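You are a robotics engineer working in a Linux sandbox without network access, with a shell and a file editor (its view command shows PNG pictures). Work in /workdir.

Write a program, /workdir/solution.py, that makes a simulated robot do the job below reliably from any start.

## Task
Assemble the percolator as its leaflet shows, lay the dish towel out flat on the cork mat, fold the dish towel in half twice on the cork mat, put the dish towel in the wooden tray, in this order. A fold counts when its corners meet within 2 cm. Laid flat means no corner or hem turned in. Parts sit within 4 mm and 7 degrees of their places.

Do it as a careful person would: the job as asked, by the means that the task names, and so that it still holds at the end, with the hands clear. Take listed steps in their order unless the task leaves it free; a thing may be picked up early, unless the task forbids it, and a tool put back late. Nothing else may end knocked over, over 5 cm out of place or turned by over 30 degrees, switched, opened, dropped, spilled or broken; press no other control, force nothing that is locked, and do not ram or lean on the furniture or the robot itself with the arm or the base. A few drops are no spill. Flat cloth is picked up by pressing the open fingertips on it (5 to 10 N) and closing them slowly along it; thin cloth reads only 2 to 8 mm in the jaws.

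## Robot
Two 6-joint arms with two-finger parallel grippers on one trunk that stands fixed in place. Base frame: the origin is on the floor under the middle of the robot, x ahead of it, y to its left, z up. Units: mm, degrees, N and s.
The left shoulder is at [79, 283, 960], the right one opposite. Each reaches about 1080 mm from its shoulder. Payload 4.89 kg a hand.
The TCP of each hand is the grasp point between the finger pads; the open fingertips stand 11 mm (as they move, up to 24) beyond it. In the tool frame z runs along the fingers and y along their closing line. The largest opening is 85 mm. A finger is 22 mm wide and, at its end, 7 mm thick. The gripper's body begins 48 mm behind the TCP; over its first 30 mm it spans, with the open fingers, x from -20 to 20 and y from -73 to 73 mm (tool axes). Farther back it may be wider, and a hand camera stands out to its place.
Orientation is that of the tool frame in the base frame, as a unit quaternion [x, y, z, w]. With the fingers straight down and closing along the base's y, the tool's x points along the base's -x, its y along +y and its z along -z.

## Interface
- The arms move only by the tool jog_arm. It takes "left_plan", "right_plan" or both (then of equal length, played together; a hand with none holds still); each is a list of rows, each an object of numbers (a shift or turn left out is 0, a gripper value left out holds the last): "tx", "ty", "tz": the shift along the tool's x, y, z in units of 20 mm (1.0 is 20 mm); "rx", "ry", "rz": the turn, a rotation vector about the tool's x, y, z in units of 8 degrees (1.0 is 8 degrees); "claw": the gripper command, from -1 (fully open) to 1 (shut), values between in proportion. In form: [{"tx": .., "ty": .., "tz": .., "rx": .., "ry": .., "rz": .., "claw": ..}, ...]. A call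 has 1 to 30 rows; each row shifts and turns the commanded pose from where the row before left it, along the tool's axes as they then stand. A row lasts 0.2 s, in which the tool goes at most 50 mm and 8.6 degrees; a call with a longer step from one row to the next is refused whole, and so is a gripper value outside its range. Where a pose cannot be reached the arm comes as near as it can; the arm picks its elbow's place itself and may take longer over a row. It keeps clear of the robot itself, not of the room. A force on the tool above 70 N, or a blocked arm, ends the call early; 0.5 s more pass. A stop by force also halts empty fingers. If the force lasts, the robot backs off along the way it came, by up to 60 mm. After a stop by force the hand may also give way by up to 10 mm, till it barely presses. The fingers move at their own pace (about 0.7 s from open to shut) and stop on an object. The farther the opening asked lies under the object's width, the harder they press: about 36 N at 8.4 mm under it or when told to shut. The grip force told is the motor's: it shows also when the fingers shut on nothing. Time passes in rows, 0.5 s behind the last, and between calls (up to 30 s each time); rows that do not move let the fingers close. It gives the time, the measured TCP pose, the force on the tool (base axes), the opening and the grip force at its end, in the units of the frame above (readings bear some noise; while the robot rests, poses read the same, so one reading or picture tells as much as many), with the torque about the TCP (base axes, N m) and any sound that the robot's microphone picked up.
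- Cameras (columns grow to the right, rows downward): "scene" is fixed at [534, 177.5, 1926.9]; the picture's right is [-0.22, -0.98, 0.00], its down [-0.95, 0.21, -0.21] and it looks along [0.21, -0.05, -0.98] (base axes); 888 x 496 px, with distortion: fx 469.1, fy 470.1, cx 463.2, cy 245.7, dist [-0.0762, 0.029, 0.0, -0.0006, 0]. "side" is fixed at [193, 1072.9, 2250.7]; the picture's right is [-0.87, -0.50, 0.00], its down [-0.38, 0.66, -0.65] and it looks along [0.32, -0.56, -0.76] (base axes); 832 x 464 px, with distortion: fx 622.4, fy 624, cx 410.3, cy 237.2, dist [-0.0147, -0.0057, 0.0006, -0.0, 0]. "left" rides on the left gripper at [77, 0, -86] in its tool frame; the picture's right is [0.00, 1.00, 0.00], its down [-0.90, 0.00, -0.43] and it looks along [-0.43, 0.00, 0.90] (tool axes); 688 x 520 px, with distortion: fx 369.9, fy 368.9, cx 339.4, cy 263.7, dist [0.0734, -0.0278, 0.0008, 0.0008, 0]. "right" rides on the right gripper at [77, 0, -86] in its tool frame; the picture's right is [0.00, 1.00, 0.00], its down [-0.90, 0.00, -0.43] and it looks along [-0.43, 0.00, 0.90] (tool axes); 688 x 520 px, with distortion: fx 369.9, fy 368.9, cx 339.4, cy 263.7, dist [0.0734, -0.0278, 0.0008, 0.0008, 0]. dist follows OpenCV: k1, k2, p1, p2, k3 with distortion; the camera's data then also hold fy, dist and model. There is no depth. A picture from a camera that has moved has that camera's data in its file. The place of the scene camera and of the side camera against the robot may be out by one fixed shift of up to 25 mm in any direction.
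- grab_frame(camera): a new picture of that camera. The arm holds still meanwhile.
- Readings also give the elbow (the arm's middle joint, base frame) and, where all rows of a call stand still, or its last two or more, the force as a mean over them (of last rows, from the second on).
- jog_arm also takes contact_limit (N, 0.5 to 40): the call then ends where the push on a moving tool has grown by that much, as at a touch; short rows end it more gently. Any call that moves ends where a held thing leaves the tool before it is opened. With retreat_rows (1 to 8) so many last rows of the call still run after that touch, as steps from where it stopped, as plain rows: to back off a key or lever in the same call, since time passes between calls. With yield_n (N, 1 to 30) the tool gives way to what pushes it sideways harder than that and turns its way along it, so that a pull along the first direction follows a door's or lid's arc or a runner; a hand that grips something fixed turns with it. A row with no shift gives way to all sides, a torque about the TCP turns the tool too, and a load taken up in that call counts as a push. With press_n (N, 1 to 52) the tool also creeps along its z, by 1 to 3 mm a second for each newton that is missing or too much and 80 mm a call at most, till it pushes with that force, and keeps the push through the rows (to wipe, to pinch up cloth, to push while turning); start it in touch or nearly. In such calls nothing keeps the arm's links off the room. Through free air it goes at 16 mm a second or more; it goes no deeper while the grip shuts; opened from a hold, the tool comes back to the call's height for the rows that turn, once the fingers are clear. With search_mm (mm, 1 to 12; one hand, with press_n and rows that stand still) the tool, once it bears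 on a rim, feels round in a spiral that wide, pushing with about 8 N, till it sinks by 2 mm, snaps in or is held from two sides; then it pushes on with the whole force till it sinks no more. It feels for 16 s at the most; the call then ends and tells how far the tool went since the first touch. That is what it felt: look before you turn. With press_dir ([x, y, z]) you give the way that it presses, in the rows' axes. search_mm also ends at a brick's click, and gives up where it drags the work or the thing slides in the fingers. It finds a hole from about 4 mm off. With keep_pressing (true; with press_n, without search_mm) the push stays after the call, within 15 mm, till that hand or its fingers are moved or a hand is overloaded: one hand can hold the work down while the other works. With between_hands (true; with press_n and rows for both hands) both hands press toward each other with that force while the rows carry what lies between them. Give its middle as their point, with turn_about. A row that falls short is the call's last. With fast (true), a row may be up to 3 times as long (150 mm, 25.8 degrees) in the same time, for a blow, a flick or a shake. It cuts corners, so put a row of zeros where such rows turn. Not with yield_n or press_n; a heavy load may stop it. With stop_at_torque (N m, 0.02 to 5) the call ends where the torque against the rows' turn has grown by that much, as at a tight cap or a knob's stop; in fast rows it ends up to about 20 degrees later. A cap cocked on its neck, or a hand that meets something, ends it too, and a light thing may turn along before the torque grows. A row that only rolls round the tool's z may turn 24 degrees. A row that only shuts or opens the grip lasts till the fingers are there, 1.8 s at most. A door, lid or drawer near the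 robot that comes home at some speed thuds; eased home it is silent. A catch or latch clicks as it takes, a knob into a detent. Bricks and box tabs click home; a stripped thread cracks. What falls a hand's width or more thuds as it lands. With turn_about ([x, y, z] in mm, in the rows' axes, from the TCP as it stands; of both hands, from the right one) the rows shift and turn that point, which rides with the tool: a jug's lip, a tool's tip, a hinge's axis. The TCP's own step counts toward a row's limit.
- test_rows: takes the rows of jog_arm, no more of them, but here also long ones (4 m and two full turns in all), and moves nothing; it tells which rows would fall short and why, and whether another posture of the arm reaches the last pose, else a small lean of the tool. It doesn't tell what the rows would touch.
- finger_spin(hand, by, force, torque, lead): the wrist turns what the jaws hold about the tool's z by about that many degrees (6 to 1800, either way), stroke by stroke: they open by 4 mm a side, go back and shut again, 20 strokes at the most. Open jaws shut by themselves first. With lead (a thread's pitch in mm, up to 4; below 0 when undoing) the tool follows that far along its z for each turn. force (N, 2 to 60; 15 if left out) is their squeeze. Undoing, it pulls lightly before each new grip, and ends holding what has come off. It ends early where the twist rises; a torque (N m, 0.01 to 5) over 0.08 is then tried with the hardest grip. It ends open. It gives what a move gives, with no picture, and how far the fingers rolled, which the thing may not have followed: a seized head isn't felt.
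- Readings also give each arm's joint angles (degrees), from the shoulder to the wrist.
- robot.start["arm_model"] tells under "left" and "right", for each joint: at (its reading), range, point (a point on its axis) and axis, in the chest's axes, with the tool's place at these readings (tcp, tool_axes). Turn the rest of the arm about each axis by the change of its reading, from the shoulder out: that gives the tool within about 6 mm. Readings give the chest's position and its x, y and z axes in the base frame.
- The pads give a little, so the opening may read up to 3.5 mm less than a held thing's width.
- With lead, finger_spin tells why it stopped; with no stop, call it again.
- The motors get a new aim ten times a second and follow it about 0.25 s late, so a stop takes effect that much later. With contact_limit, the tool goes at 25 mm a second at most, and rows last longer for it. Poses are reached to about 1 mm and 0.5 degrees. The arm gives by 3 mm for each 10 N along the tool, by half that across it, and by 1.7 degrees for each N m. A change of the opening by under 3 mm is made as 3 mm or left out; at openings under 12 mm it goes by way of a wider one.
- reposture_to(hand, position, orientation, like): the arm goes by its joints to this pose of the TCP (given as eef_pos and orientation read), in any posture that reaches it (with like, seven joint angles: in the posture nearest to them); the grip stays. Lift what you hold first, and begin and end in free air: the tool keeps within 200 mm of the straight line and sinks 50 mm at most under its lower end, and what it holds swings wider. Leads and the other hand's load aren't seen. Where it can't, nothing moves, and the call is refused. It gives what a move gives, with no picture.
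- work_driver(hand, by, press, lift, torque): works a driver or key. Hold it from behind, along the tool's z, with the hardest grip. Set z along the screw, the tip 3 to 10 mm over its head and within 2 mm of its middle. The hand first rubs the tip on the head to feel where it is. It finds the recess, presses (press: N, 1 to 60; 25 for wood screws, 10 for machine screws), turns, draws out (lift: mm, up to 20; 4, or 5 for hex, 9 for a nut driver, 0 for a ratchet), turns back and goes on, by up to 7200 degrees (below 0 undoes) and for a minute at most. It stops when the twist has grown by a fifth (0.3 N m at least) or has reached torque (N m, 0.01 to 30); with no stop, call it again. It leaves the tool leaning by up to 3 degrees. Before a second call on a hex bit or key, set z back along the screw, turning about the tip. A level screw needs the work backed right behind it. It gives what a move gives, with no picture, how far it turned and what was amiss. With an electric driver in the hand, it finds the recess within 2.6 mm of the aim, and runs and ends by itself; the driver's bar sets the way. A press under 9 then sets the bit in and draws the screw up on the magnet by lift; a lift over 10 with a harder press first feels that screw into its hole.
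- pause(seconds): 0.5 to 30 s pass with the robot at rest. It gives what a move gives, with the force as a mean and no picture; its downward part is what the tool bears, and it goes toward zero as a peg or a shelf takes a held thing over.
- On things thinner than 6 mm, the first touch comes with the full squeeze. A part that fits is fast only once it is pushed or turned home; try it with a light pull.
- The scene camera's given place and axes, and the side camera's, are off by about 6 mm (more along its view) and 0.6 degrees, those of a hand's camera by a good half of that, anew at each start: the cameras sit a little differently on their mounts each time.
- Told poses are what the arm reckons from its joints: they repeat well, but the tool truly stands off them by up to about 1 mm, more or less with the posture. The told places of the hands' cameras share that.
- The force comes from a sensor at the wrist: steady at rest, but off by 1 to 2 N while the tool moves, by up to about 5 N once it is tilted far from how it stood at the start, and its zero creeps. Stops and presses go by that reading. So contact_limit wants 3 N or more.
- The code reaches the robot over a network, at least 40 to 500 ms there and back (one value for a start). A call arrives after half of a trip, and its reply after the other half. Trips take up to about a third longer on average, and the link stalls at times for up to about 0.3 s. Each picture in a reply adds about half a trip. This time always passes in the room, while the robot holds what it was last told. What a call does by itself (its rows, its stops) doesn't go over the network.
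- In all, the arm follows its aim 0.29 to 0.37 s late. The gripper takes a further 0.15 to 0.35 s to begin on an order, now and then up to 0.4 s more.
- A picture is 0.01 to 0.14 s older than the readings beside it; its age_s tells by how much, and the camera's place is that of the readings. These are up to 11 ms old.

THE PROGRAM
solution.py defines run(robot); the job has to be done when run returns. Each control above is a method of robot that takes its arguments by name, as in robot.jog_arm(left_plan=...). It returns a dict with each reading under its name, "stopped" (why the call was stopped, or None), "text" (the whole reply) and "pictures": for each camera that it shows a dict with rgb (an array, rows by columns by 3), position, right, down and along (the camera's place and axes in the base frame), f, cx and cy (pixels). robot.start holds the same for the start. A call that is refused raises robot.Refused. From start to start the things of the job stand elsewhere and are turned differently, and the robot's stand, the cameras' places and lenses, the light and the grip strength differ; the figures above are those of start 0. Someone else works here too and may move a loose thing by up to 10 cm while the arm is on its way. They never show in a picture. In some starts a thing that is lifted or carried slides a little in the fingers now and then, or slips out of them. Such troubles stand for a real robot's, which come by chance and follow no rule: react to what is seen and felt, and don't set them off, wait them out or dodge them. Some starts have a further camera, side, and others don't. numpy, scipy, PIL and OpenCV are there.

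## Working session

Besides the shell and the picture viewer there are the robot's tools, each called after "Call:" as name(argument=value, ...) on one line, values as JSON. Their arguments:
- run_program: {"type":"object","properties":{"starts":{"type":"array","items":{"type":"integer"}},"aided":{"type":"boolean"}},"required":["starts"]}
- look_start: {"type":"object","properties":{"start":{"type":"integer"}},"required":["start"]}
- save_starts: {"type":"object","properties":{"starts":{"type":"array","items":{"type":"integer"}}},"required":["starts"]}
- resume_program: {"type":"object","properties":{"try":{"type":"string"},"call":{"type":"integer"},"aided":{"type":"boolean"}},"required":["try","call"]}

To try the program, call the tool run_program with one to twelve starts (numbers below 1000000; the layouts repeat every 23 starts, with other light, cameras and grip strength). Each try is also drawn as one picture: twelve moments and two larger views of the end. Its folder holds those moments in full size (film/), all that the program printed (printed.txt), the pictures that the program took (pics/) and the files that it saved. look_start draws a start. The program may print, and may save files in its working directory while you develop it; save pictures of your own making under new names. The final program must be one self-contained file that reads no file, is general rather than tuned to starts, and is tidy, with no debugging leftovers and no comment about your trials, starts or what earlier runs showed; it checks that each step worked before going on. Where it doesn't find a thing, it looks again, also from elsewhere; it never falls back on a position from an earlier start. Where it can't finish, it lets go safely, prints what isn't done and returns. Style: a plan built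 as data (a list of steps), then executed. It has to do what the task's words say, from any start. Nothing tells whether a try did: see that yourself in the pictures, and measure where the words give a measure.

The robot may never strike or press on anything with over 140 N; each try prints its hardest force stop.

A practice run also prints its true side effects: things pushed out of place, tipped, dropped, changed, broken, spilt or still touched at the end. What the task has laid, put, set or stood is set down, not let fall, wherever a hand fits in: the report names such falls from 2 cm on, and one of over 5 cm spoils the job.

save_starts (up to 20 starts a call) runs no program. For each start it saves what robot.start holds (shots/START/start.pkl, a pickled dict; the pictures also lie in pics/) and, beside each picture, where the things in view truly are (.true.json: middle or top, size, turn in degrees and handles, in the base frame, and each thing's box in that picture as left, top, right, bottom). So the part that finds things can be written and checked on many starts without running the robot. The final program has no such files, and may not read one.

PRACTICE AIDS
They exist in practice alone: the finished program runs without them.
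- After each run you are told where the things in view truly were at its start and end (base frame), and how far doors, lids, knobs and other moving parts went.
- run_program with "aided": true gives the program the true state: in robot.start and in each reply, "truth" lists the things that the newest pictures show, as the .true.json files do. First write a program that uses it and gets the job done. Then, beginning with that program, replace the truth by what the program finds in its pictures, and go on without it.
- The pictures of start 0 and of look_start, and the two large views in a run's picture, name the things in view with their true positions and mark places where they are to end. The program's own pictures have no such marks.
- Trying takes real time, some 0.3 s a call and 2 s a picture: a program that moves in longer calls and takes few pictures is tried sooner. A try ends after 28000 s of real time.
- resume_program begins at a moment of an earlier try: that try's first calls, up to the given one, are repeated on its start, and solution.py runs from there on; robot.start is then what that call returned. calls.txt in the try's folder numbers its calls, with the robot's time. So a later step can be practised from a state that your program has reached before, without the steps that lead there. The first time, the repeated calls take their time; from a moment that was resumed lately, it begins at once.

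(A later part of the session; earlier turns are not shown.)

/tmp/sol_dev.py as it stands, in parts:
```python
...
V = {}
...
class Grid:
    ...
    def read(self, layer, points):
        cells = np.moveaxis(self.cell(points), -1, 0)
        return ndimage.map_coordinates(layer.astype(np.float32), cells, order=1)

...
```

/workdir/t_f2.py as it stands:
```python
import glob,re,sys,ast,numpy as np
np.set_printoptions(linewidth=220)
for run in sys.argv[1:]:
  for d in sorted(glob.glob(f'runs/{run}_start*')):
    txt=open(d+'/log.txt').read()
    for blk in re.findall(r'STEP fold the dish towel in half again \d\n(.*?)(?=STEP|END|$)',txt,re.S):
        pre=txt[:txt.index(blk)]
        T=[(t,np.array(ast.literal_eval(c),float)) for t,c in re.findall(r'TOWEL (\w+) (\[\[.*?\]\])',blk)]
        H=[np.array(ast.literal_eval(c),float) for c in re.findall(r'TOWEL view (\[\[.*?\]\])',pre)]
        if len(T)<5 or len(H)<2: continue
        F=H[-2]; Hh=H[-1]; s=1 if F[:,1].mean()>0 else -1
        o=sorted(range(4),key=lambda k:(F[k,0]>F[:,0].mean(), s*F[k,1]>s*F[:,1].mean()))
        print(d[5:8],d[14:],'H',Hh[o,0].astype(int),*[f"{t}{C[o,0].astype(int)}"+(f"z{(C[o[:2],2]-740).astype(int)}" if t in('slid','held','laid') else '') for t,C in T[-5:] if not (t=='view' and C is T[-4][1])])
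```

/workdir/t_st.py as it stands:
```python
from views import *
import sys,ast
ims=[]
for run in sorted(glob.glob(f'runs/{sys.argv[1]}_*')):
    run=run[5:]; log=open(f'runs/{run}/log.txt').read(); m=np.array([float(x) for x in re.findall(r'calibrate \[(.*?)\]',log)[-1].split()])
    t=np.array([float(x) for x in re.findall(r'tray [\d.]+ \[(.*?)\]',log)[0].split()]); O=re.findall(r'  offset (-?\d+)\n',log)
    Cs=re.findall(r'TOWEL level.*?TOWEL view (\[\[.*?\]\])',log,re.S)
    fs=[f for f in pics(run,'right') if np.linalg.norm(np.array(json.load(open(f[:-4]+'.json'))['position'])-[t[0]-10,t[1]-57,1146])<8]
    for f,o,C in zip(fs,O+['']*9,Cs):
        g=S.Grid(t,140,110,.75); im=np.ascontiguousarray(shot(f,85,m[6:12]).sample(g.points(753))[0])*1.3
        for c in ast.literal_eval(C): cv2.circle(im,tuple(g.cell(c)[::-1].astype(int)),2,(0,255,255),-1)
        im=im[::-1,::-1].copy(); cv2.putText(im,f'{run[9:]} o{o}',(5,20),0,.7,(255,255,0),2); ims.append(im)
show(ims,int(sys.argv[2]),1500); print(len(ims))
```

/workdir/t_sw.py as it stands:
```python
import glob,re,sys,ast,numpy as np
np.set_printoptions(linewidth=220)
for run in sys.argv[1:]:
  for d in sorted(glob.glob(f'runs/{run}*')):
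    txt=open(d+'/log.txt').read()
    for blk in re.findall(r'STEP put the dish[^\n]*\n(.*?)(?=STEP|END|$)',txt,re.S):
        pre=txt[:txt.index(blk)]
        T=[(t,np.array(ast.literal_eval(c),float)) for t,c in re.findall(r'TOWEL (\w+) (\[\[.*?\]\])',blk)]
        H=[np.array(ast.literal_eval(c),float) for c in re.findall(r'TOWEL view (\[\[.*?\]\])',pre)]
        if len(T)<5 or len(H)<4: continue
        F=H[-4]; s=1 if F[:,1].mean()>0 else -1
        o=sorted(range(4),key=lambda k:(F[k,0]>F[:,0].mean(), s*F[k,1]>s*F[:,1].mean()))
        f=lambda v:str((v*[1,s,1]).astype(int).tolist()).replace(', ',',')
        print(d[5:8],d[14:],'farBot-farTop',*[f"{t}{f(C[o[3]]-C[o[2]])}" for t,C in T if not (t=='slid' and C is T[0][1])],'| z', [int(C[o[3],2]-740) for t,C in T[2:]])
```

Call:
run_program(starts=[138,139,140,141,142,143,144,145,146,147,148,149], aided=true)

```text
start 138: the program ran to its end; ended at 282 s after 136 calls; force stops 0; side effects: none; picture: runs/042_start138/film.png
truly, at the start (base frame, mm): coffee pot middle [943.0, 353.0, 797.0], turned -134.0 degrees; pump stem middle [707.0, 452.0, 804.0], turned -167.0 degrees; coffee basket middle [647.0, 350.0, 758.0], turned 124.0 degrees; spreader plate middle [749.0, 311.0, 746.0], turned 102.0 degrees; coffee pot lid middle [830.0, 506.0, 759.0], turned 168.0 degrees; dish towel middle [829.0, 22.0, 765.0], its own corners [[726.0, 111.0, 750.0], [790.0, 33.0, 745.0], [949.0, -56.0, 747.0], [806.0, -34.0, 760.0]], 20% lying open; cork mat top [810.0, -10.0, 744.0], turned -90.0 degrees; wooden tray top [790.0, -433.0, 746.0], turned -90.0 degrees
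truly, at the end (base frame, mm): coffee pot middle [943.0, 353.0, 797.0], turned -134.0 degrees; pump stem middle [707.0, 452.0, 804.0], turned -167.0 degrees; coffee basket middle [647.0, 350.0, 758.0], turned 124.0 degrees; spreader plate middle [749.0, 311.0, 746.0], turned 102.0 degrees; coffee pot lid middle [830.0, 506.0, 759.0], turned 168.0 degrees; dish towel middle [786.0, -432.0, 750.0], its own corners [[690.0, -359.0, 753.0], [686.0, -367.0, 747.0], [686.0, -361.0, 747.0], [690.0, -359.0, 752.0]], 26% lying open; cork mat top [810.0, -10.0, 744.0], turned -90.0 degrees; wooden tray top [790.0, -433.0, 746.0], turned -90.0 degrees; wooden tray middle [790.0, -433.0, 757.0], turned -90.0 degrees
The job is done.

start 139: the program ran to its end; ended at 336 s after 151 calls; force stops 0; side effects: none; picture: runs/042_start139/film.png
truly, at the start (base frame, mm): coffee pot middle [945.0, 334.0, 797.0], turned 3.0 degrees; pump stem middle [669.0, 419.0, 804.0], turned -92.0 degrees; coffee basket middle [661.0, 321.0, 758.0], turned -96.0 degrees; spreader plate middle [808.0, 314.0, 746.0], turned 24.0 degrees; coffee pot lid middle [780.0, 451.0, 759.0], turned 84.0 degrees; dish towel middle [820.0, -47.0, 766.0], its own corners [[691.0, 6.0, 745.0], [785.0, -42.0, 745.0], [925.0, -106.0, 748.0], [745.0, -94.0, 747.0]], 22% lying open; cork mat top [810.0, -10.0, 744.0], turned -90.0 degrees; wooden tray top [790.0, -433.0, 746.0], turned -90.0 degrees
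truly, at the end (base frame, mm): coffee pot middle [945.0, 334.0, 797.0], turned 3.0 degrees; pump stem middle [669.0, 419.0, 804.0], turned -92.0 degrees; coffee basket middle [661.0, 321.0, 758.0], turned -96.0 degrees; spreader plate middle [808.0, 314.0, 746.0], turned 24.0 degrees; coffee pot lid middle [780.0, 451.0, 759.0], turned 84.0 degrees; dish towel middle [790.0, -424.0, 752.0], its own corners [[689.0, -361.0, 754.0], [686.0, -366.0, 747.0], [686.0, -360.0, 748.0], [686.0, -358.0, 750.0]], 25% lying open; cork mat top [810.0, -10.0, 744.0], turned -90.0 degrees; wooden tray top [790.0, -433.0, 746.0], turned -90.0 degrees; wooden tray middle [790.0, -433.0, 757.0], turned -90.0 degrees
The job is done.

start 140: the program ran to its end; ended at 273 s after 135 calls; force stops 0; side effects: none; picture: runs/042_start140/film.png
truly, at the start (base frame, mm): coffee pot middle [929.0, 393.0, 797.0], turned 65.0 degrees; pump stem middle [697.0, 555.0, 804.0], turned 10.0 degrees; coffee basket middle [671.0, 450.0, 758.0], turned 102.0 degrees; spreader plate middle [793.0, 399.0, 746.0], turned -170.0 degrees; coffee pot lid middle [833.0, 560.0, 759.0], turned -136.0 degrees; dish towel middle [831.0, 94.0, 765.0], its own corners [[706.0, 59.0, 760.0], [794.0, 74.0, 745.0], [962.0, 106.0, 745.0], [770.0, 144.0, 750.0]], 19% lying open; cork mat top [810.0, 40.0, 744.0], turned -90.0 degrees; wooden tray top [790.0, -383.0, 746.0], turned -90.0 degrees
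truly, at the end (base frame, mm): coffee pot middle [929.0, 393.0, 797.0], turned 65.0 degrees; pump stem middle [697.0, 555.0, 804.0], turned 10.0 degrees; coffee basket middle [671.0, 450.0, 758.0], turned 102.0 degrees; spreader plate middle [793.0, 399.0, 746.0], turned -170.0 degrees; coffee pot lid middle [833.0, 560.0, 759.0], turned -136.0 degrees; dish towel middle [786.0, -380.0, 750.0], its own corners [[685.0, -308.0, 750.0], [685.0, -311.0, 751.0], [690.0, -311.0, 753.0], [682.0, -317.0, 747.0]], 25% lying open; cork mat top [810.0, 40.0, 744.0], turned -90.0 degrees; wooden tray top [790.0, -383.0, 746.0], turned -90.0 degrees; wooden tray middle [790.0, -383.0, 757.0], turned -90.0 degrees
The job is done.

start 141: the program ran to its end; ended at 335 s after 161 calls; force stops 0; side effects: none; picture: runs/042_start141/film.png
truly, at the start (base frame, mm): coffee pot middle [936.0, 387.0, 797.0], turned 5.0 degrees; pump stem middle [652.0, 421.0, 804.0], turned -82.0 degrees; coffee basket middle [737.0, 534.0, 758.0], turned 100.0 degrees; spreader plate middle [745.0, 384.0, 746.0], turned -94.0 degrees; coffee pot lid middle [851.0, 510.0, 759.0], turned 159.0 degrees; dish towel middle [794.0, 7.0, 770.0], its own corners [[665.0, 28.0, 749.0], [755.0, -4.0, 745.0], [913.0, 19.0, 745.0], [748.0, 23.0, 808.0]], 15% lying open; cork mat top [810.0, 40.0, 744.0], turned -90.0 degrees; wooden tray top [790.0, -383.0, 746.0], turned -90.0 degrees
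truly, at the end (base frame, mm): coffee pot middle [936.0, 387.0, 797.0], turned 5.0 degrees; pump stem middle [652.0, 421.0, 804.0], turned -82.0 degrees; coffee basket middle [737.0, 534.0, 758.0], turned 100.0 degrees; spreader plate middle [745.0, 384.0, 746.0], turned -94.0 degrees; coffee pot lid middle [851.0, 510.0, 759.0], turned 159.0 degrees; dish towel middle [790.0, -379.0, 750.0], its own corners [[691.0, -310.0, 747.0], [686.0, -319.0, 754.0], [688.0, -306.0, 750.0], [691.0, -312.0, 749.0]], 27% lying open; cork mat top [810.0, 40.0, 744.0], turned -90.0 degrees; wooden tray top [790.0, -383.0, 746.0], turned -90.0 degrees; wooden tray middle [790.0, -383.0, 757.0], turned -90.0 degrees
The job is done.

start 142: the program ran to its end; ended at 424 s after 187 calls; force stops 0; side effects: none; picture: runs/042_start142/film.png
truly, at the start (base frame, mm): coffee pot middle [943.0, 397.0, 797.0], turned 62.0 degrees; pump stem middle [687.0, 482.0, 804.0], turned 20.0 degrees; coffee basket middle [695.0, 328.0, 758.0], turned -116.0 degrees; spreader plate middle [787.0, 323.0, 746.0], turned 159.0 degrees; coffee pot lid middle [802.0, 436.0, 759.0], turned -175.0 degrees; dish towel middle [849.0, -33.0, 767.0], its own corners [[723.0, -51.0, 745.0], [824.0, -51.0, 747.0], [1021.0, -33.0, 745.0], [833.0, -127.0, 745.0]], 21% lying open; cork mat top [810.0, -10.0, 744.0], turned -90.0 degrees; wooden tray top [790.0, -433.0, 746.0], turned -90.0 degrees
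truly, at the end (base frame, mm): coffee pot middle [943.0, 397.0, 797.0], turned 62.0 degrees; pump stem middle [687.0, 482.0, 804.0], turned 20.0 degrees; coffee basket middle [695.0, 328.0, 758.0], turned -116.0 degrees; spreader plate middle [787.0, 323.0, 746.0], turned 159.0 degrees; coffee pot lid middle [802.0, 436.0, 759.0], turned -175.0 degrees; dish towel middle [806.0, -41.0, 749.0], its own corners [[880.0, 54.0, 745.0], [855.0, 48.0, 750.0], [883.0, 62.0, 752.0], [876.0, 56.0, 749.0]], 26% lying open; cork mat top [810.0, -10.0, 744.0], turned -90.0 degrees; wooden tray top [790.0, -433.0, 746.0], turned -90.0 degrees; wooden tray middle [790.0, -433.0, 757.0], turned -90.0 degrees; percolator leaflet middle [1133.0, 127.0, 873.0], turned -88.0 degrees
Not done: put the dish towel in the wooden tray

start 143: the program ran to its end; ended at 358 s after 168 calls; force stops 0; side effects: none; picture: runs/042_start143/film.png
truly, at the start (base frame, mm): coffee pot middle [945.0, 302.0, 797.0], turned -83.0 degrees; pump stem middle [682.0, 471.0, 804.0], turned -143.0 degrees; coffee basket middle [662.0, 360.0, 758.0], turned 142.0 degrees; spreader plate middle [799.0, 358.0, 746.0], turned 84.0 degrees; coffee pot lid middle [943.0, 461.0, 759.0], turned 109.0 degrees; dish towel middle [814.0, -64.0, 769.0], its own corners [[711.0, 2.0, 751.0], [782.0, -65.0, 745.0], [949.0, -107.0, 747.0], [780.0, -33.0, 805.0]], 17% lying open; cork mat top [810.0, -10.0, 744.0], turned -90.0 degrees; wooden tray top [790.0, -433.0, 746.0], turned -90.0 degrees
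truly, at the end (base frame, mm): coffee pot middle [945.0, 302.0, 797.0], turned -83.0 degrees; pump stem middle [682.0, 471.0, 804.0], turned -143.0 degrees; coffee basket middle [662.0, 360.0, 758.0], turned 142.0 degrees; spreader plate middle [799.0, 358.0, 746.0], turned 84.0 degrees; coffee pot lid middle [943.0, 461.0, 759.0], turned 109.0 degrees; dish towel middle [775.0, -57.0, 745.0], its own corners [[631.0, -268.0, 745.0], [909.0, -253.0, 764.0], [924.0, 149.0, 749.0], [629.0, 149.0, 745.0]], 99% lying open; cork mat top [810.0, -10.0, 744.0], turned -90.0 degrees; wooden tray top [790.0, -433.0, 746.0], turned -90.0 degrees; wooden tray middle [790.0, -433.0, 757.0], turned -90.0 degrees
Not done: fold the dish towel in half; fold the dish towel in half again; put the dish towel in the wooden tray

start 144: the program ran to its end; ended at 272 s after 135 calls; force stops 0; side effects: none; picture: runs/042_start144/film.png
truly, at the start (base frame, mm): coffee pot middle [900.0, 437.0, 797.0], turned -101.0 degrees; pump stem middle [676.0, 581.0, 804.0], turned -84.0 degrees; coffee basket middle [639.0, 445.0, 758.0], turned -157.0 degrees; spreader plate middle [767.0, 464.0, 746.0], turned -75.0 degrees; coffee pot lid middle [815.0, 592.0, 759.0], turned -112.0 degrees; dish towel middle [844.0, 106.0, 765.0], its own corners [[732.0, 153.0, 745.0], [829.0, 112.0, 746.0], [974.0, 81.0, 747.0], [798.0, 33.0, 745.0]], 19% lying open; cork mat top [810.0, 90.0, 744.0], turned -90.0 degrees; wooden tray top [790.0, -333.0, 746.0], turned -90.0 degrees; wooden tray middle [790.0, -333.0, 757.0], turned -90.0 degrees
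truly, at the end (base frame, mm): coffee pot middle [900.0, 437.0, 797.0], turned -101.0 degrees; pump stem middle [676.0, 581.0, 804.0], turned -84.0 degrees; coffee basket middle [639.0, 445.0, 758.0], turned -157.0 degrees; spreader plate middle [767.0, 464.0, 746.0], turned -75.0 degrees; coffee pot lid middle [815.0, 592.0, 759.0], turned -112.0 degrees; dish towel middle [788.0, -336.0, 750.0], its own corners [[689.0, -404.0, 754.0], [687.0, -403.0, 747.0], [685.0, -408.0, 748.0], [687.0, -404.0, 753.0]], 25% lying open; cork mat top [810.0, 90.0, 744.0], turned -90.0 degrees; wooden tray top [790.0, -333.0, 746.0], turned -90.0 degrees; wooden tray middle [790.0, -333.0, 757.0], turned -90.0 degrees
The job is done.

start 145: the program ran to its end; ended at 334 s after 135 calls; force stops 0; side effects: none; picture: runs/042_start145/film.png
truly, at the start (base frame, mm): coffee pot middle [907.0, 400.0, 797.0], turned -8.0 degrees; pump stem middle [657.0, 534.0, 804.0], turned 176.0 degrees; coffee basket middle [661.0, 424.0, 758.0], turned -71.0 degrees; spreader plate middle [770.0, 366.0, 746.0], turned 45.0 degrees; coffee pot lid middle [815.0, 577.0, 759.0], turned 160.0 degrees; dish towel middle [846.0, 116.0, 768.0], its own corners [[718.0, 92.0, 747.0], [821.0, 95.0, 745.0], [985.0, 114.0, 745.0], [822.0, 55.0, 745.0]], 19% lying open; cork mat top [810.0, 40.0, 744.0], turned -90.0 degrees; wooden tray top [790.0, -383.0, 746.0], turned -90.0 degrees; wooden tray middle [790.0, -383.0, 757.0], turned -90.0 degrees
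truly, at the end (base frame, mm): coffee pot middle [907.0, 400.0, 797.0], turned -8.0 degrees; pump stem middle [657.0, 534.0, 804.0], turned 176.0 degrees; coffee basket middle [661.0, 424.0, 758.0], turned -71.0 degrees; spreader plate middle [770.0, 366.0, 746.0], turned 45.0 degrees; coffee pot lid middle [815.0, 577.0, 759.0], turned 160.0 degrees; dish towel middle [788.0, -380.0, 751.0], its own corners [[690.0, -304.0, 750.0], [684.0, -316.0, 750.0], [687.0, -314.0, 751.0], [685.0, -312.0, 747.0]], 25% lying open; cork mat top [810.0, 40.0, 744.0], turned -90.0 degrees; wooden tray top [790.0, -383.0, 746.0], turned -90.0 degrees; wooden tray middle [790.0, -383.0, 757.0], turned -90.0 degrees
The job is done.

start 146: the program ran to its end; ended at 362 s after 148 calls; force stops 0; side effects: none; picture: runs/042_start146/film.png
truly, at the start (base frame, mm): coffee pot middle [930.0, 506.0, 797.0], turned 98.0 degrees; pump stem middle [640.0, 559.0, 804.0], turned 67.0 degrees; coffee basket middle [625.0, 428.0, 758.0], turned 107.0 degrees; spreader plate middle [761.0, 447.0, 746.0], turned 117.0 degrees; coffee pot lid middle [767.0, 607.0, 759.0], turned 120.0 degrees; dish towel middle [803.0, 45.0, 768.0], its own corners [[675.0, 40.0, 762.0], [774.0, 29.0, 755.0], [961.0, 14.0, 750.0], [798.0, -50.0, 745.0]], 20% lying open; cork mat top [810.0, 90.0, 744.0], turned -90.0 degrees; wooden tray top [790.0, -333.0, 746.0], turned -90.0 degrees
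truly, at the end (base frame, mm): coffee pot middle [930.0, 506.0, 797.0], turned 98.0 degrees; pump stem middle [640.0, 559.0, 804.0], turned 67.0 degrees; coffee basket middle [625.0, 428.0, 758.0], turned 107.0 degrees; spreader plate middle [761.0, 447.0, 746.0], turned 117.0 degrees; coffee pot lid middle [767.0, 607.0, 759.0], turned 120.0 degrees; dish towel middle [783.0, -333.0, 750.0], its own corners [[686.0, -411.0, 749.0], [684.0, -402.0, 751.0], [688.0, -402.0, 760.0], [685.0, -407.0, 747.0]], 26% lying open; cork mat top [810.0, 90.0, 744.0], turned -90.0 degrees; wooden tray top [790.0, -333.0, 746.0], turned -90.0 degrees; wooden tray middle [790.0, -333.0, 757.0], turned -90.0 degrees
The job is done.

start 147: the program ran to its end; ended at 325 s after 150 calls; force stops 0; side effects: none; picture: runs/042_start147/film.png
truly, at the start (base frame, mm): coffee pot middle [903.0, 345.0, 797.0], turned -7.0 degrees; pump stem middle [661.0, 485.0, 804.0], turned -21.0 degrees; coffee basket middle [664.0, 331.0, 758.0], turned -50.0 degrees; spreader plate middle [762.0, 335.0, 746.0], turned 112.0 degrees; coffee pot lid middle [873.0, 476.0, 759.0], turned -108.0 degrees; dish towel middle [829.0, -75.0, 769.0], its own corners [[714.0, -47.0, 745.0], [814.0, -79.0, 752.0], [969.0, -115.0, 746.0], [810.0, -158.0, 745.0]], 19% lying open; cork mat top [810.0, -10.0, 744.0], turned -90.0 degrees; wooden tray top [790.0, -433.0, 746.0], turned -90.0 degrees
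truly, at the end (base frame, mm): coffee pot middle [903.0, 345.0, 797.0], turned -7.0 degrees; pump stem middle [661.0, 485.0, 804.0], turned -21.0 degrees; coffee basket middle [664.0, 331.0, 758.0], turned -50.0 degrees; spreader plate middle [762.0, 335.0, 746.0], turned 112.0 degrees; coffee pot lid middle [873.0, 476.0, 759.0], turned -108.0 degrees; dish towel middle [787.0, -424.0, 750.0], its own corners [[683.0, -364.0, 755.0], [684.0, -363.0, 747.0], [684.0, -355.0, 747.0], [683.0, -362.0, 754.0]], 26% lying open; cork mat top [810.0, -10.0, 744.0], turned -90.0 degrees; wooden tray top [790.0, -433.0, 746.0], turned -90.0 degrees; wooden tray middle [790.0, -433.0, 757.0], turned -90.0 degrees
The job is done.

start 148: the program ran to its end; ended at 346 s after 148 calls; force stops 0; side effects: none; picture: runs/042_start148/film.png
truly, at the start (base frame, mm): coffee pot middle [936.0, 398.0, 797.0], turned -148.0 degrees; pump stem middle [664.0, 463.0, 804.0], turned -159.0 degrees; coffee basket middle [772.0, 534.0, 758.0], turned -158.0 degrees; spreader plate middle [678.0, 348.0, 746.0], turned 71.0 degrees; coffee pot lid middle [789.0, 417.0, 759.0], turned -177.0 degrees; dish towel middle [833.0, 55.0, 766.0], its own corners [[706.0, 19.0, 745.0], [811.0, 37.0, 745.0], [981.0, 49.0, 745.0], [867.0, 104.0, 745.0]], 18% lying open; cork mat top [810.0, -10.0, 744.0], turned -90.0 degrees; wooden tray top [790.0, -433.0, 746.0], turned -90.0 degrees
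truly, at the end (base frame, mm): coffee pot middle [936.0, 398.0, 797.0], turned -148.0 degrees; pump stem middle [664.0, 463.0, 804.0], turned -159.0 degrees; coffee basket middle [772.0, 534.0, 758.0], turned -158.0 degrees; spreader plate middle [678.0, 348.0, 746.0], turned 71.0 degrees; coffee pot lid middle [789.0, 417.0, 759.0], turned -177.0 degrees; dish towel middle [790.0, -424.0, 750.0], its own corners [[689.0, -362.0, 754.0], [685.0, -362.0, 747.0], [685.0, -357.0, 749.0], [687.0, -359.0, 753.0]], 26% lying open; cork mat top [810.0, -10.0, 744.0], turned -90.0 degrees; wooden tray top [790.0, -433.0, 746.0], turned -90.0 degrees; wooden tray middle [790.0, -433.0, 757.0], turned -90.0 degrees
The job is done.

start 149: the program ran to its end; ended at 310 s after 148 calls; force stops 0; side effects: none; picture: runs/042_start149/film.png
truly, at the start (base frame, mm): coffee pot middle [918.0, 437.0, 797.0], turned 87.0 degrees; pump stem middle [661.0, 491.0, 804.0], turned -82.0 degrees; coffee basket middle [669.0, 351.0, 758.0], turned 126.0 degrees; spreader plate middle [775.0, 357.0, 746.0], turned -79.0 degrees; coffee pot lid middle [787.0, 477.0, 759.0], turned 50.0 degrees; dish towel middle [812.0, -35.0, 767.0], its own corners [[683.0, -23.0, 754.0], [784.0, -34.0, 745.0], [950.0, -41.0, 747.0], [787.0, -86.0, 782.0]], 20% lying open; cork mat top [810.0, -10.0, 744.0], turned -90.0 degrees; wooden tray top [790.0, -433.0, 746.0], turned -90.0 degrees
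truly, at the end (base frame, mm): coffee pot middle [918.0, 437.0, 797.0], turned 87.0 degrees; pump stem middle [661.0, 491.0, 804.0], turned -82.0 degrees; coffee basket middle [669.0, 351.0, 758.0], turned 126.0 degrees; spreader plate middle [775.0, 357.0, 746.0], turned -79.0 degrees; coffee pot lid middle [787.0, 477.0, 759.0], turned 50.0 degrees; dish towel middle [786.0, -435.0, 750.0], its own corners [[690.0, -365.0, 753.0], [686.0, -363.0, 747.0], [690.0, -356.0, 747.0], [687.0, -366.0, 751.0]], 26% lying open; cork mat top [810.0, -10.0, 744.0], turned -90.0 degrees; wooden tray top [790.0, -433.0, 746.0], turned -90.0 degrees; wooden tray middle [790.0, -433.0, 757.0], turned -90.0 degrees
The job is done.
```

```bash
cd /workdir; python3 lg3.py 042; python3 t_off.py 042; grep -h "drift" runs/042_*/log.txt | tr -d '\n' | sed 's/  drift//g'; echo; python3 t_f2.py 042 | tr -s ' '; python3 t_sw.py 042 | cut -c1-9,23-200; python3 t_st.py 042 5
```

```text
start138 
 #L a20 401x274/s19/b12 414x296/s3/b4 
 #F1 302x208/s2/b4(6) 
 #F2 307x209/s3/b7(9) 209x152/s2/b6(10) 
 #S 211x145/s2/b4(11) 208x147/s2/b3(11) END []
start139 
 #L a21 410x294/s5/b4 413x295/s2/b3 414x296/s2/b4 
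 #F1 301x208/s1/b4(7) 
 #F2 307x209/s2/b6(10) 210x152/s2/b8(9) 
 #S 212x146/s2/b4(8) 206x140/s5/b4(9) END []
start140 
 #L a21 411x294/s5/b3 411x295/s4/b4 
 #F1 301x206/s2/b5(10) 
 #F2 306x208/s9/b6(11) 209x152/s2/b5(10) 
 #S 212x145/s2/b3(9) 202x141/s2/b2(12) END []
start141 
 #L a13 407x294/s6/b5 414x296/s2/b3 408x295/s6/b4 413x296/s2/b3 
 #F1 300x207/s1/b5(7) 
 #F2 307x209/s4/b6(7) 213x152/s3/b12(19) 
 #S 215x148/s3/b10(19) 206x143/s3/b11(14) END []
start142 
 #L a20 a79 !'s near hem does not lie open 
 #L a79 399x282/s12/b3 412x297/s4/b3 411x296/s4/b11 413x296/s2/b5 
 #F1 300x208/s2/b4(25) 
 #F2 309x209/s3/b7(25) 210x152/s4/b8(31) 
 #S END ['pu
start143 
 #L a16 !hanging corner could not be grippe 
 #L a19 398x281/s16/b4 411x295/s4/b7 414x297/s4/b4 413x295/s3/b6 
 #F1 END ['fo
start144 
 #L a19 399x276/s21/b10 413x295/s3/b4 
 #F1 301x204/s2/b7(9) 
 #F2 306x205/s3/b6(8) 208x150/s2/b4(7) 
 #S 211x145/s2/b4(8) 204x145/s3/b4(8) END []
start145 
 #L a19 405x290/s10/b5 411x295/s4/b4 
 #F1 300x205/s5/b5(10) 
 #F2 309x207/s11/b12(9) 209x151/s3/b9(15) 
 #S 212x145/s3/b10(15) 193x140/s8/b10(13) END []
start146 
 #L a19 400x273/s18/b11 409x294/s4/b3 413x296/s3/b3 
 #F1 300x208/s2/b3(10) 
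 #F2 305x208/s12/b7(10) 210x150/s2/b7(14) 
 #S 212x146/s3/b8(14) 198x143/s10/b4(14) END []
start147 
 #L a18 401x285/s13/b3 412x296/s3/b3 412x296/s3/b2 
 #F1 300x208/s2/b2(6) 
 #F2 307x208/s3/b7(7) 210x151/s2/b6(13) 
 #S 213x146/s3/b7(12) 207x146/s3/b4(12) END []
start148 
 #L 238x99/s17/b27 409x294/s6/b4 414x297/s2/b3 415x297/s2/b3 
 #F1 302x208/s2/b4(6) 
 #F2 307x208/s2/b6(7) 210x151/s1/b7(9) 
 #S 212x147/s2/b6(10) 207x146/s2/b8(8) END []
start149 
 #L a19 411x295/s5/b5 415x296/s2/b3 415x297/s3/b2 
 #F1 304x209/s2/b5(12) 
 #F2 309x210/s5/b6(12) 210x151/s2/b5(13) 
 #S 212x147/s3/b6(13) 207x145/s2/b7(11) END []
138 z [-1 -1 -1  0] F1 n [-6,0,-2] f [-5,2,0] F2 [5,-1,1] [7,1,4] [8,0,6] S [0,-6,0] [4,-8,5] [4,-8,6]
139 z [ 1 -1 -1  1] F1 n [-6,2,-3] f [-5,3,-1] F2 [6,-3,1] [6,-6,3] [5,-4,6] S [0,-6,1] [0,-8,3] [3,-5,7]
140 z [ 0 -1  3 -1] F1 n [-8,3,-3] f [-9,0,-5] F2 [9,2,3] [5,-6,3] [6,-1,6] S [3,-9,3] [3,-6,4] [8,-6,6]
141 z [ 0 -1 -1  1] F1 n [6,1,-3] f [5,4,-2] F2 [-5,-4,2] [1,-13,6] [-10,-15,6] S [0,2,2] [-3,-4,3] [-5,9,7]
142 z [ 0 -1 -1  3] F1 n [20,15,2] f [6,2,-6] F2 [-4,-2,4] [3,-8,7] [-25,6,5]
144 z [-1 -1  0 -1] F1 n [-8,4,0] f [-6,6,-3] F2 [6,-4,1] [1,-5,5] [2,-3,6] S [-2,-5,1] [0,-1,6] [2,-1,7]
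145 z [-1 -1  0 -1] F1 n [-9,3,2] f [-9,-2,-3] F2 [7,3,3] [-5,-6,3] [-2,-6,4] S [5,-8,3] [-1,4,3] [2,2,4]
146 z [-1  0  1  0] F1 n [-10,3,-1] f [-5,1,-2] F2 [4,-1,2] [-7,-7,6] [-6,-6,11] S [1,-4,2] [-1,5,4] [3,5,13]
147 z [-1 -1  0  0] F1 n [-6,1,-1] f [-5,2,-2] F2 [5,-1,1] [-2,-6,8] [-3,-7,10] S [0,-8,0] [-1,-1,7] [-1,1,8]
148 z [-1 -1 -1  1] F1 n [-6,2,-1] f [-6,1,-1] F2 [6,-1,1] [2,-5,7] [0,-3,8] S [0,-5,2] [2,-3,6] [4,0,7]
149 z [-1 -1 -1  1] F1 n [-11,3,-2] f [-7,1,0] F2 [6,0,1] [-5,-5,6] [-5,-3,8] S [4,-7,0] [1,3,4] [4,2,6]
 [-1.7 -0.1] 1.0 [-1.5 -0. ] 0.99 [-2.7 -1. ] 1.0 [-2.9 -1.2] 1.0 [-2.2 -1. ] 1.0 [-2.6 -1.1] 1.0 [-0.   0.1] 1.0 [0.  0.1] 1.0 [-5.4  1.4] 0.99 [-3.3  0.9] 1.0 [-2.3  1.6] 0.99 [-1.6  1. ] 0.99 [-1.2  0.5] 1.0 [-0.9  0.4] 1.0 [-3.   1.3] 0.99 [-1.9  1.2] 0.99 [-0.3  0.3] 1.0 [-0.1  0.1] 1.0 [-2.4 -0.1] 1.0 [-2.3 -0.1] 1.0 [-2.1  0.1] 1.0 [-1.9 -0.1] 1.0
042 138 H [621 615 915 910] slid[578 575 872 867]z[-1 -9] held[577 572 870 865]z[5 5] laid[861 861 874 869]z[24 32] view[876 877 874 869]
042 139 H [622 616 917 912] slid[578 573 874 869]z[ 3 -5] held[576 571 872 867]z[5 4] laid[862 861 877 872]z[26 32] view[878 877 878 872]
042 140 H [622 614 918 909] slid[579 572 875 867]z[ 2 -6] held[578 570 873 865]z[5 5] laid[862 861 878 870]z[23 30] view[879 880 883 874]
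042 141 H [618 624 914 919] slid[573 579 869 874]z[-1 -2] held[573 580 869 874]z[5 3] laid[860 858 875 880]z[28 26] view[880 869 874 879]
042 142 H [618 638 915 921] slid[572 590 867 873]z[-5 3] held[569 590 861 868]z[6 2] laid[854 850 869 876]z[31 12] view[883 855 876 880]
042 144 H [624 616 918 912] slid[578 572 872 866]z[-1 -6] held[578 571 871 865]z[5 5] laid[859 858 877 871]z[21 29] view[872 873 877 871]
042 145 H [622 613 918 909] slid[584 575 877 869]z[3 1] held[584 576 875 868]z[4 4] laid[861 862 883 876]z[17 27] view[871 874 883 876]
042 146 H [626 616 918 913] slid[579 573 871 867]z[-1 -9] held[579 572 870 865]z[5 5] laid[856 856 876 871]z[19 28] view[865 866 876 872]
042 147 H [622 616 917 912] slid[577 572 871 867]z[-2 -7] held[577 572 871 867]z[5 5] laid[859 859 878 873]z[22 28] view[872 871 879 874]
042 148 H [622 616 917 911] slid[580 574 875 869]z[-2 -6] held[579 574 872 867]z[4 4] laid[859 858 874 868]z[19 27] view[871 869 875 869]
042 149 H [624 613 917 910] slid[583 574 877 870]z[ 2 -5] held[583 574 875 868]z[5 5] laid[860 861 882 876]z[18 28] view[873 873 884 878]
042 138 fview[2,6,-1] slid[2,5,-1] held[1,7,-3] held[2,5,-1] held[2,5,-1] level[2,5,0] held[-2,8,-4] view[0,6,0] | z [-6, 0, 270, 271, 58, 24, 7]
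042 139 fview[2,5,-1] slid[2,5,-1] held[3,6,-1] held[1,5,1] held[1,5,1] level[1,5,1] held[2,4,1] view[0,6,-1] | z [-2, 1, 266, 266, 48, 17, 7]
042 140 fview[-1,8,-3] slid[0,9,-3] held[-2,9,-4] held[-4,9,0] held[-4,9,0] level[-3,10,-3] held[-1,9,1] view[-3,9,-3] | z [-3, 2, 273, 274, 63, 29, 7]
042 141 fview[4,-4,-2] slid[4,-4,-2] held[4,-5,0] held[-13,1,-3] held[-13,0,-2] level[-11,6,-17] held[-5,-1,-8] view[0,-2,-2] | z [0, 1, 265, 269, 41, 11, 7]
042 144 fview[5,6,-1] slid[4,6,0] held[4,7,-2] held[2,6,-6] held[1,6,-5] level[3,7,-2] held[1,7,-5] view[2,5,-1] | z [-3, 2, 270, 272, 62, 27, 7]
042 145 fview[-2,8,-3] slid[0,8,-5] held[-3,8,-4] held[-4,8,3] held[-5,9,3] level[-10,13,-7] held[-3,9,1] view[-5,8,-3] | z [-4, -1, 272, 273, 48, 20, 7]
042 146 fview[1,4,-2] slid[0,5,-1] held[0,5,-1] held[-5,8,-1] held[-5,7,-1] level[-2,9,-5] held[1,5,-1] view[-1,4,-2] | z [-2, 1, 268, 269, 46, 21, 7]
042 147 fview[1,6,-1] slid[1,5,0] held[2,6,-1] held[1,5,2] held[-3,7,0] level[1,6,-3] held[-4,9,-9] view[0,8,0] | z [-2, 1, 272, 271, 53, 15, 7]
042 148 fview[1,5,-1] slid[2,6,-1] held[1,6,-2] held[0,6,1] held[0,7,0] level[1,5,0] held[1,6,0] view[0,5,-2] | z [-3, -1, 269, 270, 56, 18, 7]
042 149 fview[1,6,-1] slid[0,7,-1] held[1,7,-3] held[0,7,3] held[0,6,4] level[-3,6,3] held[-2,7,1] view[-4,7,0] | z [-6, -2, 269, 270, 49, 22, 7]
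10
```

View /workdir/v/m.png

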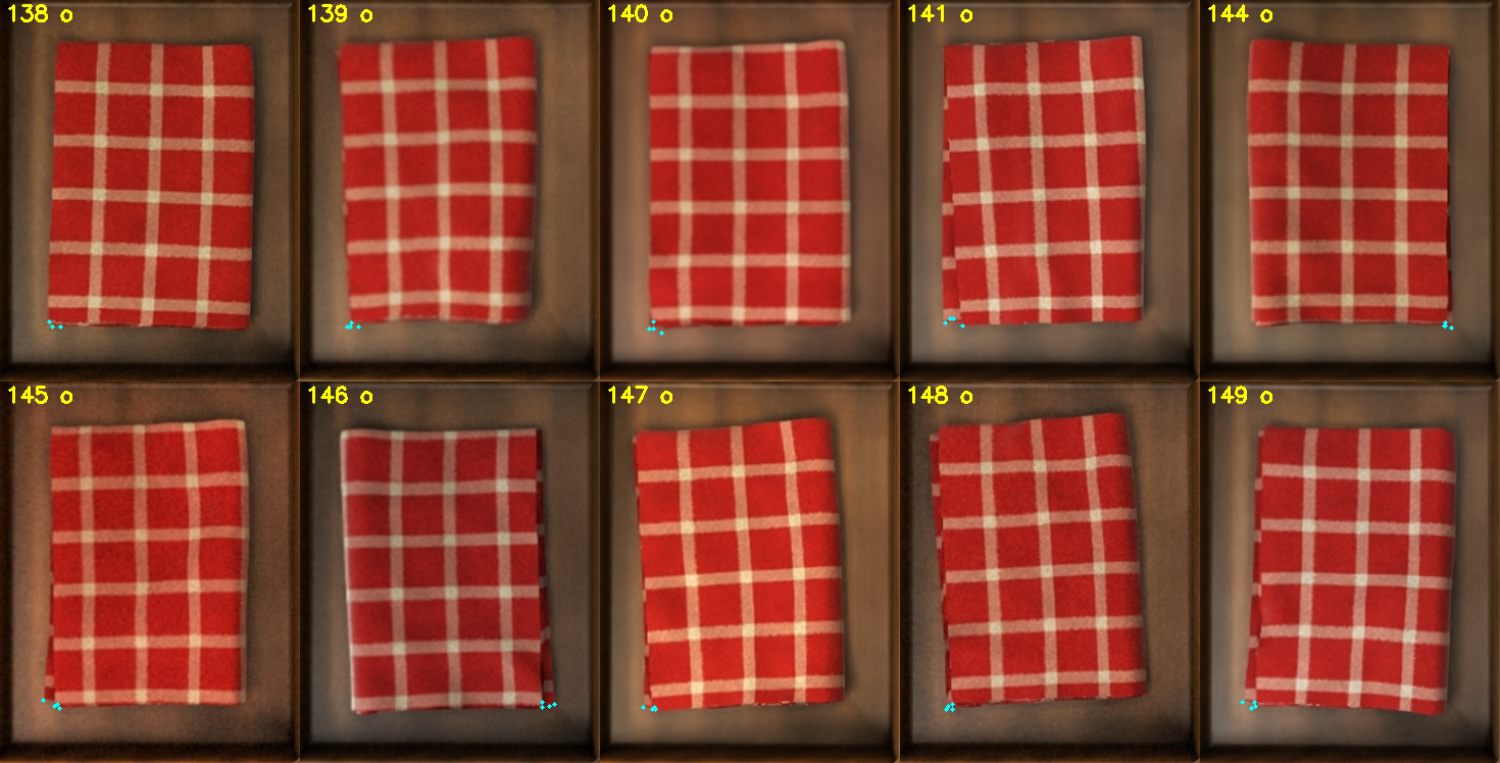

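```bash
cd /workdir && cat t_curl.py; cat > t_cu.py <<'E'
import glob,re,sys,ast,numpy as np
for run in sys.argv[1:]:
  for d in sorted(glob.glob(f'runs/{run}*')):
    out=[]; pos=None; step=None; last=None
    for l in open(d+'/log.txt'):
        if l.startswith('STEP'): step=l.split()[1]
        m=re.search(r'l(\[.*?\]) w(\S+) r(\[.*?\]) w(\S+)',l)
        if m: pos={'l':(np.array(ast.literal_eval(m[1])),float(m[2])),'r':(np.array(ast.literal_eval(m[3])),float(m[4]))}
        if l.startswith('TOWEL') and 'no truth' not in l and step=='lay':
            t=l.split()[1]; C=np.array(ast.literal_eval(l.split()[2]),float)
            if t=='hanging' and last!='hanging': out.append('g%d'%np.argmin(C[:,2]))
            if t=='flaps':
                out.append('k'+''.join(str(np.argmin(np.linalg.norm(C-p,axis=1)))+h+'(%d)'%np.linalg.norm(C-p,axis=1).min() for h,(p,w) in pos.items() if w<10))
            if t=='view' and float(l.split()[3])>.9:
                out.append('['+' '.join(f"{'f' if C[k,0]>780 else 'n'}{k}:{C[k,2]-745:.0f}" for k in range(4) if C[k,2]>748)+']')
            last=t
    print(d[5:8],d[14:],*out)
E
python3 t_cu.py 040 041 042
```

```text
import glob,re,sys,ast,numpy as np
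for d in sorted(glob.glob(f'runs/{sys.argv[1]}_start*')):
    L=open(d+'/log.txt').read().split('\n'); out=[]; ids=None; step=None; names={}
    for i,l in enumerate(L):
        if l.startswith('STEP'): step=l.split()[1]
        if l.startswith('  flap'):
            C=np.array(ast.literal_eval(L[i-1].split()[2])); h=l.split()[1]; s=1 if h=='left' else -1
            K=int(np.argmin(s*C[:,1])); R=int(np.argmax(s*C[:,1])); rest=[k for k in range(4) if k not in(K,R)]
            Pn=max(rest,key=lambda k:s*C[k,1]); U=[k for k in rest if k!=Pn][0]; ids=[K,Pn,R,U]; out.append('|'+h[0]+' flapz %s'%(C[[Pn,U],2]-746).tolist())
        if l.startswith('TOWEL view') and ids and step=='lay' and 'no truth' not in l:
            C=np.array(ast.literal_eval(l.split()[2]))
            if float(l.split()[3])>.8: out.append(str((C[ids,2]-745).tolist()).replace(', ',','))
        if l.startswith('STEP fold'): ids=None
    print(d[14:],*out)
040 109 g2 g0 k2r(21) [f0:14] g0 g1 g0 g1 g0 g2 g0 k0l(15) [f0:8 n1:10] [n0:4 f2:11]
040 110 g2 g0 k2l(20) [] []
040 111 g2 g0 k2l(21) [] []
040 117 g2 g0 k0l(20) [f0:8 n2:4] [f2:5] g1 g0 g1 g3
040 120 g2 g0 g2 k0r(18) [n0:4]
040 121 g2 g0 k2r(11) []
040 122 g2 g0 k0l(13) [f0:30] [f2:4]
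040 123 g2 g0 k2l(20) []
040 124 g2 g0 k2l(18) [] []
040 125 g2 g0 k2l(14) [f1:4 f2:17] [f3:8] [f1:11]
041 126 g2 g0 k2l(17) [] [] [f1:7]
041 127 g2 g0 k0r(27) g0 g2 k0r(13) [] [n0:6 f2:11]
041 128 g2 g0 k2l(56) [f1:8] [n2:4] [f1:7] [] [f1:6] [n2:4] [f1:6]
041 129 g2 g0 k2l(18) [] [] []
041 130 g2 g0 k0r(17) [] [] g2 g0 g2 g0 g2 g0 k2l(21) [f1:14 f2:7] [f0:4] [f1:14 f2:7] [] [f1:19 f2:8] [] [f1:19 f2:7]
041 131 g2 g0 k0r(24) [] [n0:5]
041 132 g2 g0 k0l(30) g0 g2 k2r(37) [f2:6] [f0:9] [f2:7]
041 133 g2 g0 k2l(19) [] [] []
041 134 g2 g0 k2l(19) [] [n2:6] [f1:5]
041 135 g2 g0 k2l(25) [] [] []
041 136 g2 g0 k2l(18) [f0:5] [f1:7] [] [f1:8] [] [f1:7] g2 g0 g2 g0
041 137 g2 g0 k2l(21) [f1:8] [] [f1:7] [] [f1:7] [f0:12]
042 138 g2 g0 k0r(21) []
042 139 g2 g0 k2l(17) [n3:4] [] []
042 140 g2 g0 k2r(15) [f2:5] [f0:4]
042 141 g2 g0 k2l(28) [f2:13] [] [] []
042 142 g2 g0 k2l(18) g2 g0 k2l(17) [f1:8 f2:13] [f0:5] [f1:7] [f0:4]
042 143 g2 g0 g2 g2 g0 k0r(20) [f1:16 f2:5] [f0:4] [f1:19 f2:4]
042 144 g2 g0 k0l(18) []
042 145 g2 g0 k2r(21) [f2:12] []
042 146 g2 g0 k0r(20) [] []
042 147 g2 g0 k2l(17) [f2:6] [n2:4] []
042 148 g2 g0 k2l(13) [] [] []
042 149 g2 g0 k2l(16) [] [] []
```

```bash
cd /workdir && cat > t_fl.py <<'E'
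import glob,re,sys,ast,numpy as np
for run in sys.argv[1:]:
  for d in sorted(glob.glob(f'runs/{run}*')):
    txt=open(d+'/log.txt').read()
    for m in re.finditer(r'\n  flap (\w+)(.*?)TOWEL view (\S+)',txt,re.S):
        h=m[1][0]; blk=m[2]
        if 'TROUBLE' in blk: continue
        ev=[]; P=None; k=None
        for l in blk.split('\n'):
            q=re.search(r'l(\[.*?\]) w(\S+) r(\[.*?\]) w(\S+)',l)
            if q: P=np.array(ast.literal_eval(q[1 if h=='l' else 3])); w=q[2 if h=='l' else 4]
            if l.startswith('TOWEL') and 'no truth' not in l: ev.append((l.split()[1],np.array(ast.literal_eval(l.split()[2])),P,w))
        k=int(np.argmin(np.linalg.norm(ev[1][1]-ev[1][2],axis=1))); V=np.array(ast.literal_eval(m[3])); pre=np.array(ast.literal_eval(re.findall(r'TOWEL flaps (\S+)',txt[:m.start()+1])[-1]))
        s=1 if h=='l' else -1
        print(d[5:8],d[14:],h,k,'flapz',pre[k,2]-745,'slid',ev[0][1][k,[0,2]]-[589,740],*[f"{t}{((C[k]-P)*[1,s,1]).tolist()}".replace(', ',',') for t,C,P,w in ev[1:] if t!='held' or C is ev[1][1]],'w',ev[1][3],'end',((V[k]-ev[-1][2])*[1,s,1])[:2],'z',V[k,2]-745)
E
python3 t_fl.py 040 041 042 | tr -s ' '
```

```text
040 109 l 1 flapz 0 slid [-20 -6] held[4,1,-1] hung[1,1,-5] laid[-1,0,-4] w 2.0 end [23 12] z 0
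040 109 r 3 flapz 0 slid [-17 -4] held[7,-2,-1] hung[2,-3,-7] laid[0,-3,-6] w 1.6 end [24 12] z 0
040 110 r 1 flapz 0 slid [-16 -10] held[7,-1,-2] hung[2,-2,-8] laid[-1,-1,-7] w 1.7 end [22 14] z 2
040 111 r 1 flapz 0 slid [-18 -7] held[6,2,-3] hung[1,2,-6] laid[-1,2,-6] w 2.2 end [22 14] z 3
040 117 r 3 flapz 1 slid [-19 -5] held[3,2,-1] hung[1,2,-4] laid[-1,1,-4] w 2.0 end [26 2] z 0
040 120 l 3 flapz 0 slid [-19 -8] held[3,0,0] hung[1,-1,-3] laid[0,-2,-3] w 2.1 end [-23 10] z 23
040 121 l 1 flapz 2 slid [-18 -1] held[7,6,-2] hung[2,6,-8] laid[-2,6,-8] w 1.7 end [22 9] z 0
040 122 r 3 flapz 0 slid [-13 -5] held[9,14,-2] hung[2,15,-10] laid[-2,14,-10] w 1.9 end [11 17] z 2
040 123 r 1 flapz 0 slid [-17 -10] held[6,2,-1] hung[1,2,-6] laid[-1,2,-5] w 1.6 end [25 5] z 0
040 124 r 1 flapz 0 slid [-15 -9] held[7,-1,-1] hung[2,-1,-8] laid[-1,-1,-8] w 1.6 end [21 10] z 2
040 125 r 1 flapz 0 slid [-3 0] held[23,16,-7] hung[6,17,-23] laid[-5,15,-23] w 2.7 end [53 13] z 4
041 126 r 1 flapz 2 slid [-17 -4] held[8,5,-2] hung[3,5,-8] laid[-1,4,-7] w 1.5 end [21 15] z 0
041 127 l 3 flapz 0 slid [-17 -12] held[3,-1,0] hung[1,-1,-2] laid[0,-1,-3] w 2.0 end [29 0] z 1
041 128 r 1 flapz 0 slid [-17 -14] held[16,-3,-4] hung[4,-3,-16] laid[-4,-3,-16] w 2.0 end [14 2] z 8
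041 129 r 1 flapz 0 slid [-15 -7] held[8,2,-2] hung[2,1,-9] laid[-2,1,-8] w 1.6 end [19 14] z 2
041 130 l 3 flapz 1 slid [-19 -4] held[3,5,0] hung[1,5,-3] laid[0,5,-3] w 1.9 end [25 18] z 0
041 130 r 1 flapz 0 slid [-11 -18] held[19,-2,-5] hung[5,-3,-19] laid[-4,-2,-19] w 1.9 end [7 2] z 14
041 131 l 3 flapz 0 slid [-20 -8] held[2,2,0] hung[1,2,-3] laid[0,2,-2] w 1.6 end [27 12] z 0
041 132 l 1 flapz 0 slid [-19 -4] held[3,-1,-1] hung[1,0,-4] laid[-1,-1,-4] w 2.1 end [24 11] z 0
041 133 r 1 flapz 0 slid [-18 -8] held[5,3,-2] hung[1,4,-6] laid[-1,3,-4] w 1.7 end [22 17] z 0
041 134 r 1 flapz 0 slid [-18 -8] held[8,-2,-3] hung[3,-2,-8] laid[-1,-1,-8] w 1.5 end [24 12] z 3
041 135 r 1 flapz 0 slid [-17 -7] held[8,2,-4] hung[2,1,-10] laid[-2,2,-10] w 1.5 end [22 11] z 2
041 136 r 1 flapz 0 slid [-13 -13] held[16,-1,-5] hung[3,-1,-16] laid[-4,-2,-15] w 1.7 end [12 0] z 8
041 137 r 1 flapz 0 slid [-16 -9] held[15,-3,-8] hung[4,-4,-17] laid[-4,-4,-17] w 2.0 end [13 4] z 8
042 138 l 3 flapz 0 slid [-18 -5] held[5,-1,-2] hung[2,-1,-6] laid[-1,-1,-7] w 1.5 end [26 9] z 1
042 139 r 1 flapz 0 slid [-13 -8] held[7,2,-2] hung[2,3,-8] laid[-2,3,-6] w 1.4 end [21 15] z 1
042 140 l 1 flapz 2 slid [-20 -2] held[3,8,-1] hung[1,7,-4] laid[-1,8,-4] w 2.1 end [22 21] z 0
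042 141 r 1 flapz 0 slid [-18 -9] held[4,1,-1] hung[1,1,-6] laid[-1,1,-5] w 1.4 end [25 10] z 0
042 142 r 1 flapz 0 slid [-15 -12] held[17,0,-5] hung[4,0,-17] laid[-4,0,-17] w 2.0 end [12 3] z 8
042 142 r 1 flapz 0 slid [-10 -14] held[20,1,-5] hung[4,2,-20] laid[-5,2,-20] w 2.0 end [12 -1] z 8
042 143 l 3 flapz 1 slid [-21 -5] held[3,1,-1] hung[1,0,-3] laid[0,0,-3] w 1.9 end [28 8] z 0
042 144 r 3 flapz 1 slid [-17 -3] held[5,-1,-1] hung[1,-2,-7] laid[-1,-2,-7] w 1.6 end [24 9] z 0
042 145 l 1 flapz 0 slid [-21 -11] held[2,8,0] hung[1,8,-2] laid[0,8,-2] w 2.1 end [22 19] z 0
042 146 l 3 flapz 0 slid [-20 -7] held[3,-1,-2] hung[1,-1,-4] laid[-1,0,-4] w 1.9 end [22 13] z 0
042 147 r 1 flapz 0 slid [-15 -7] held[8,0,-1] hung[3,-1,-9] laid[0,0,-8] w 1.6 end [22 7] z 0
042 148 r 1 flapz 0 slid [-18 -12] held[7,1,-2] hung[2,0,-7] laid[-2,0,-6] w 1.6 end [20 15] z 3
042 149 r 1 flapz 0 slid [-15 -9] held[8,2,-2] hung[2,2,-8] laid[-1,2,-8] w 1.6 end [22 14] z 0
```

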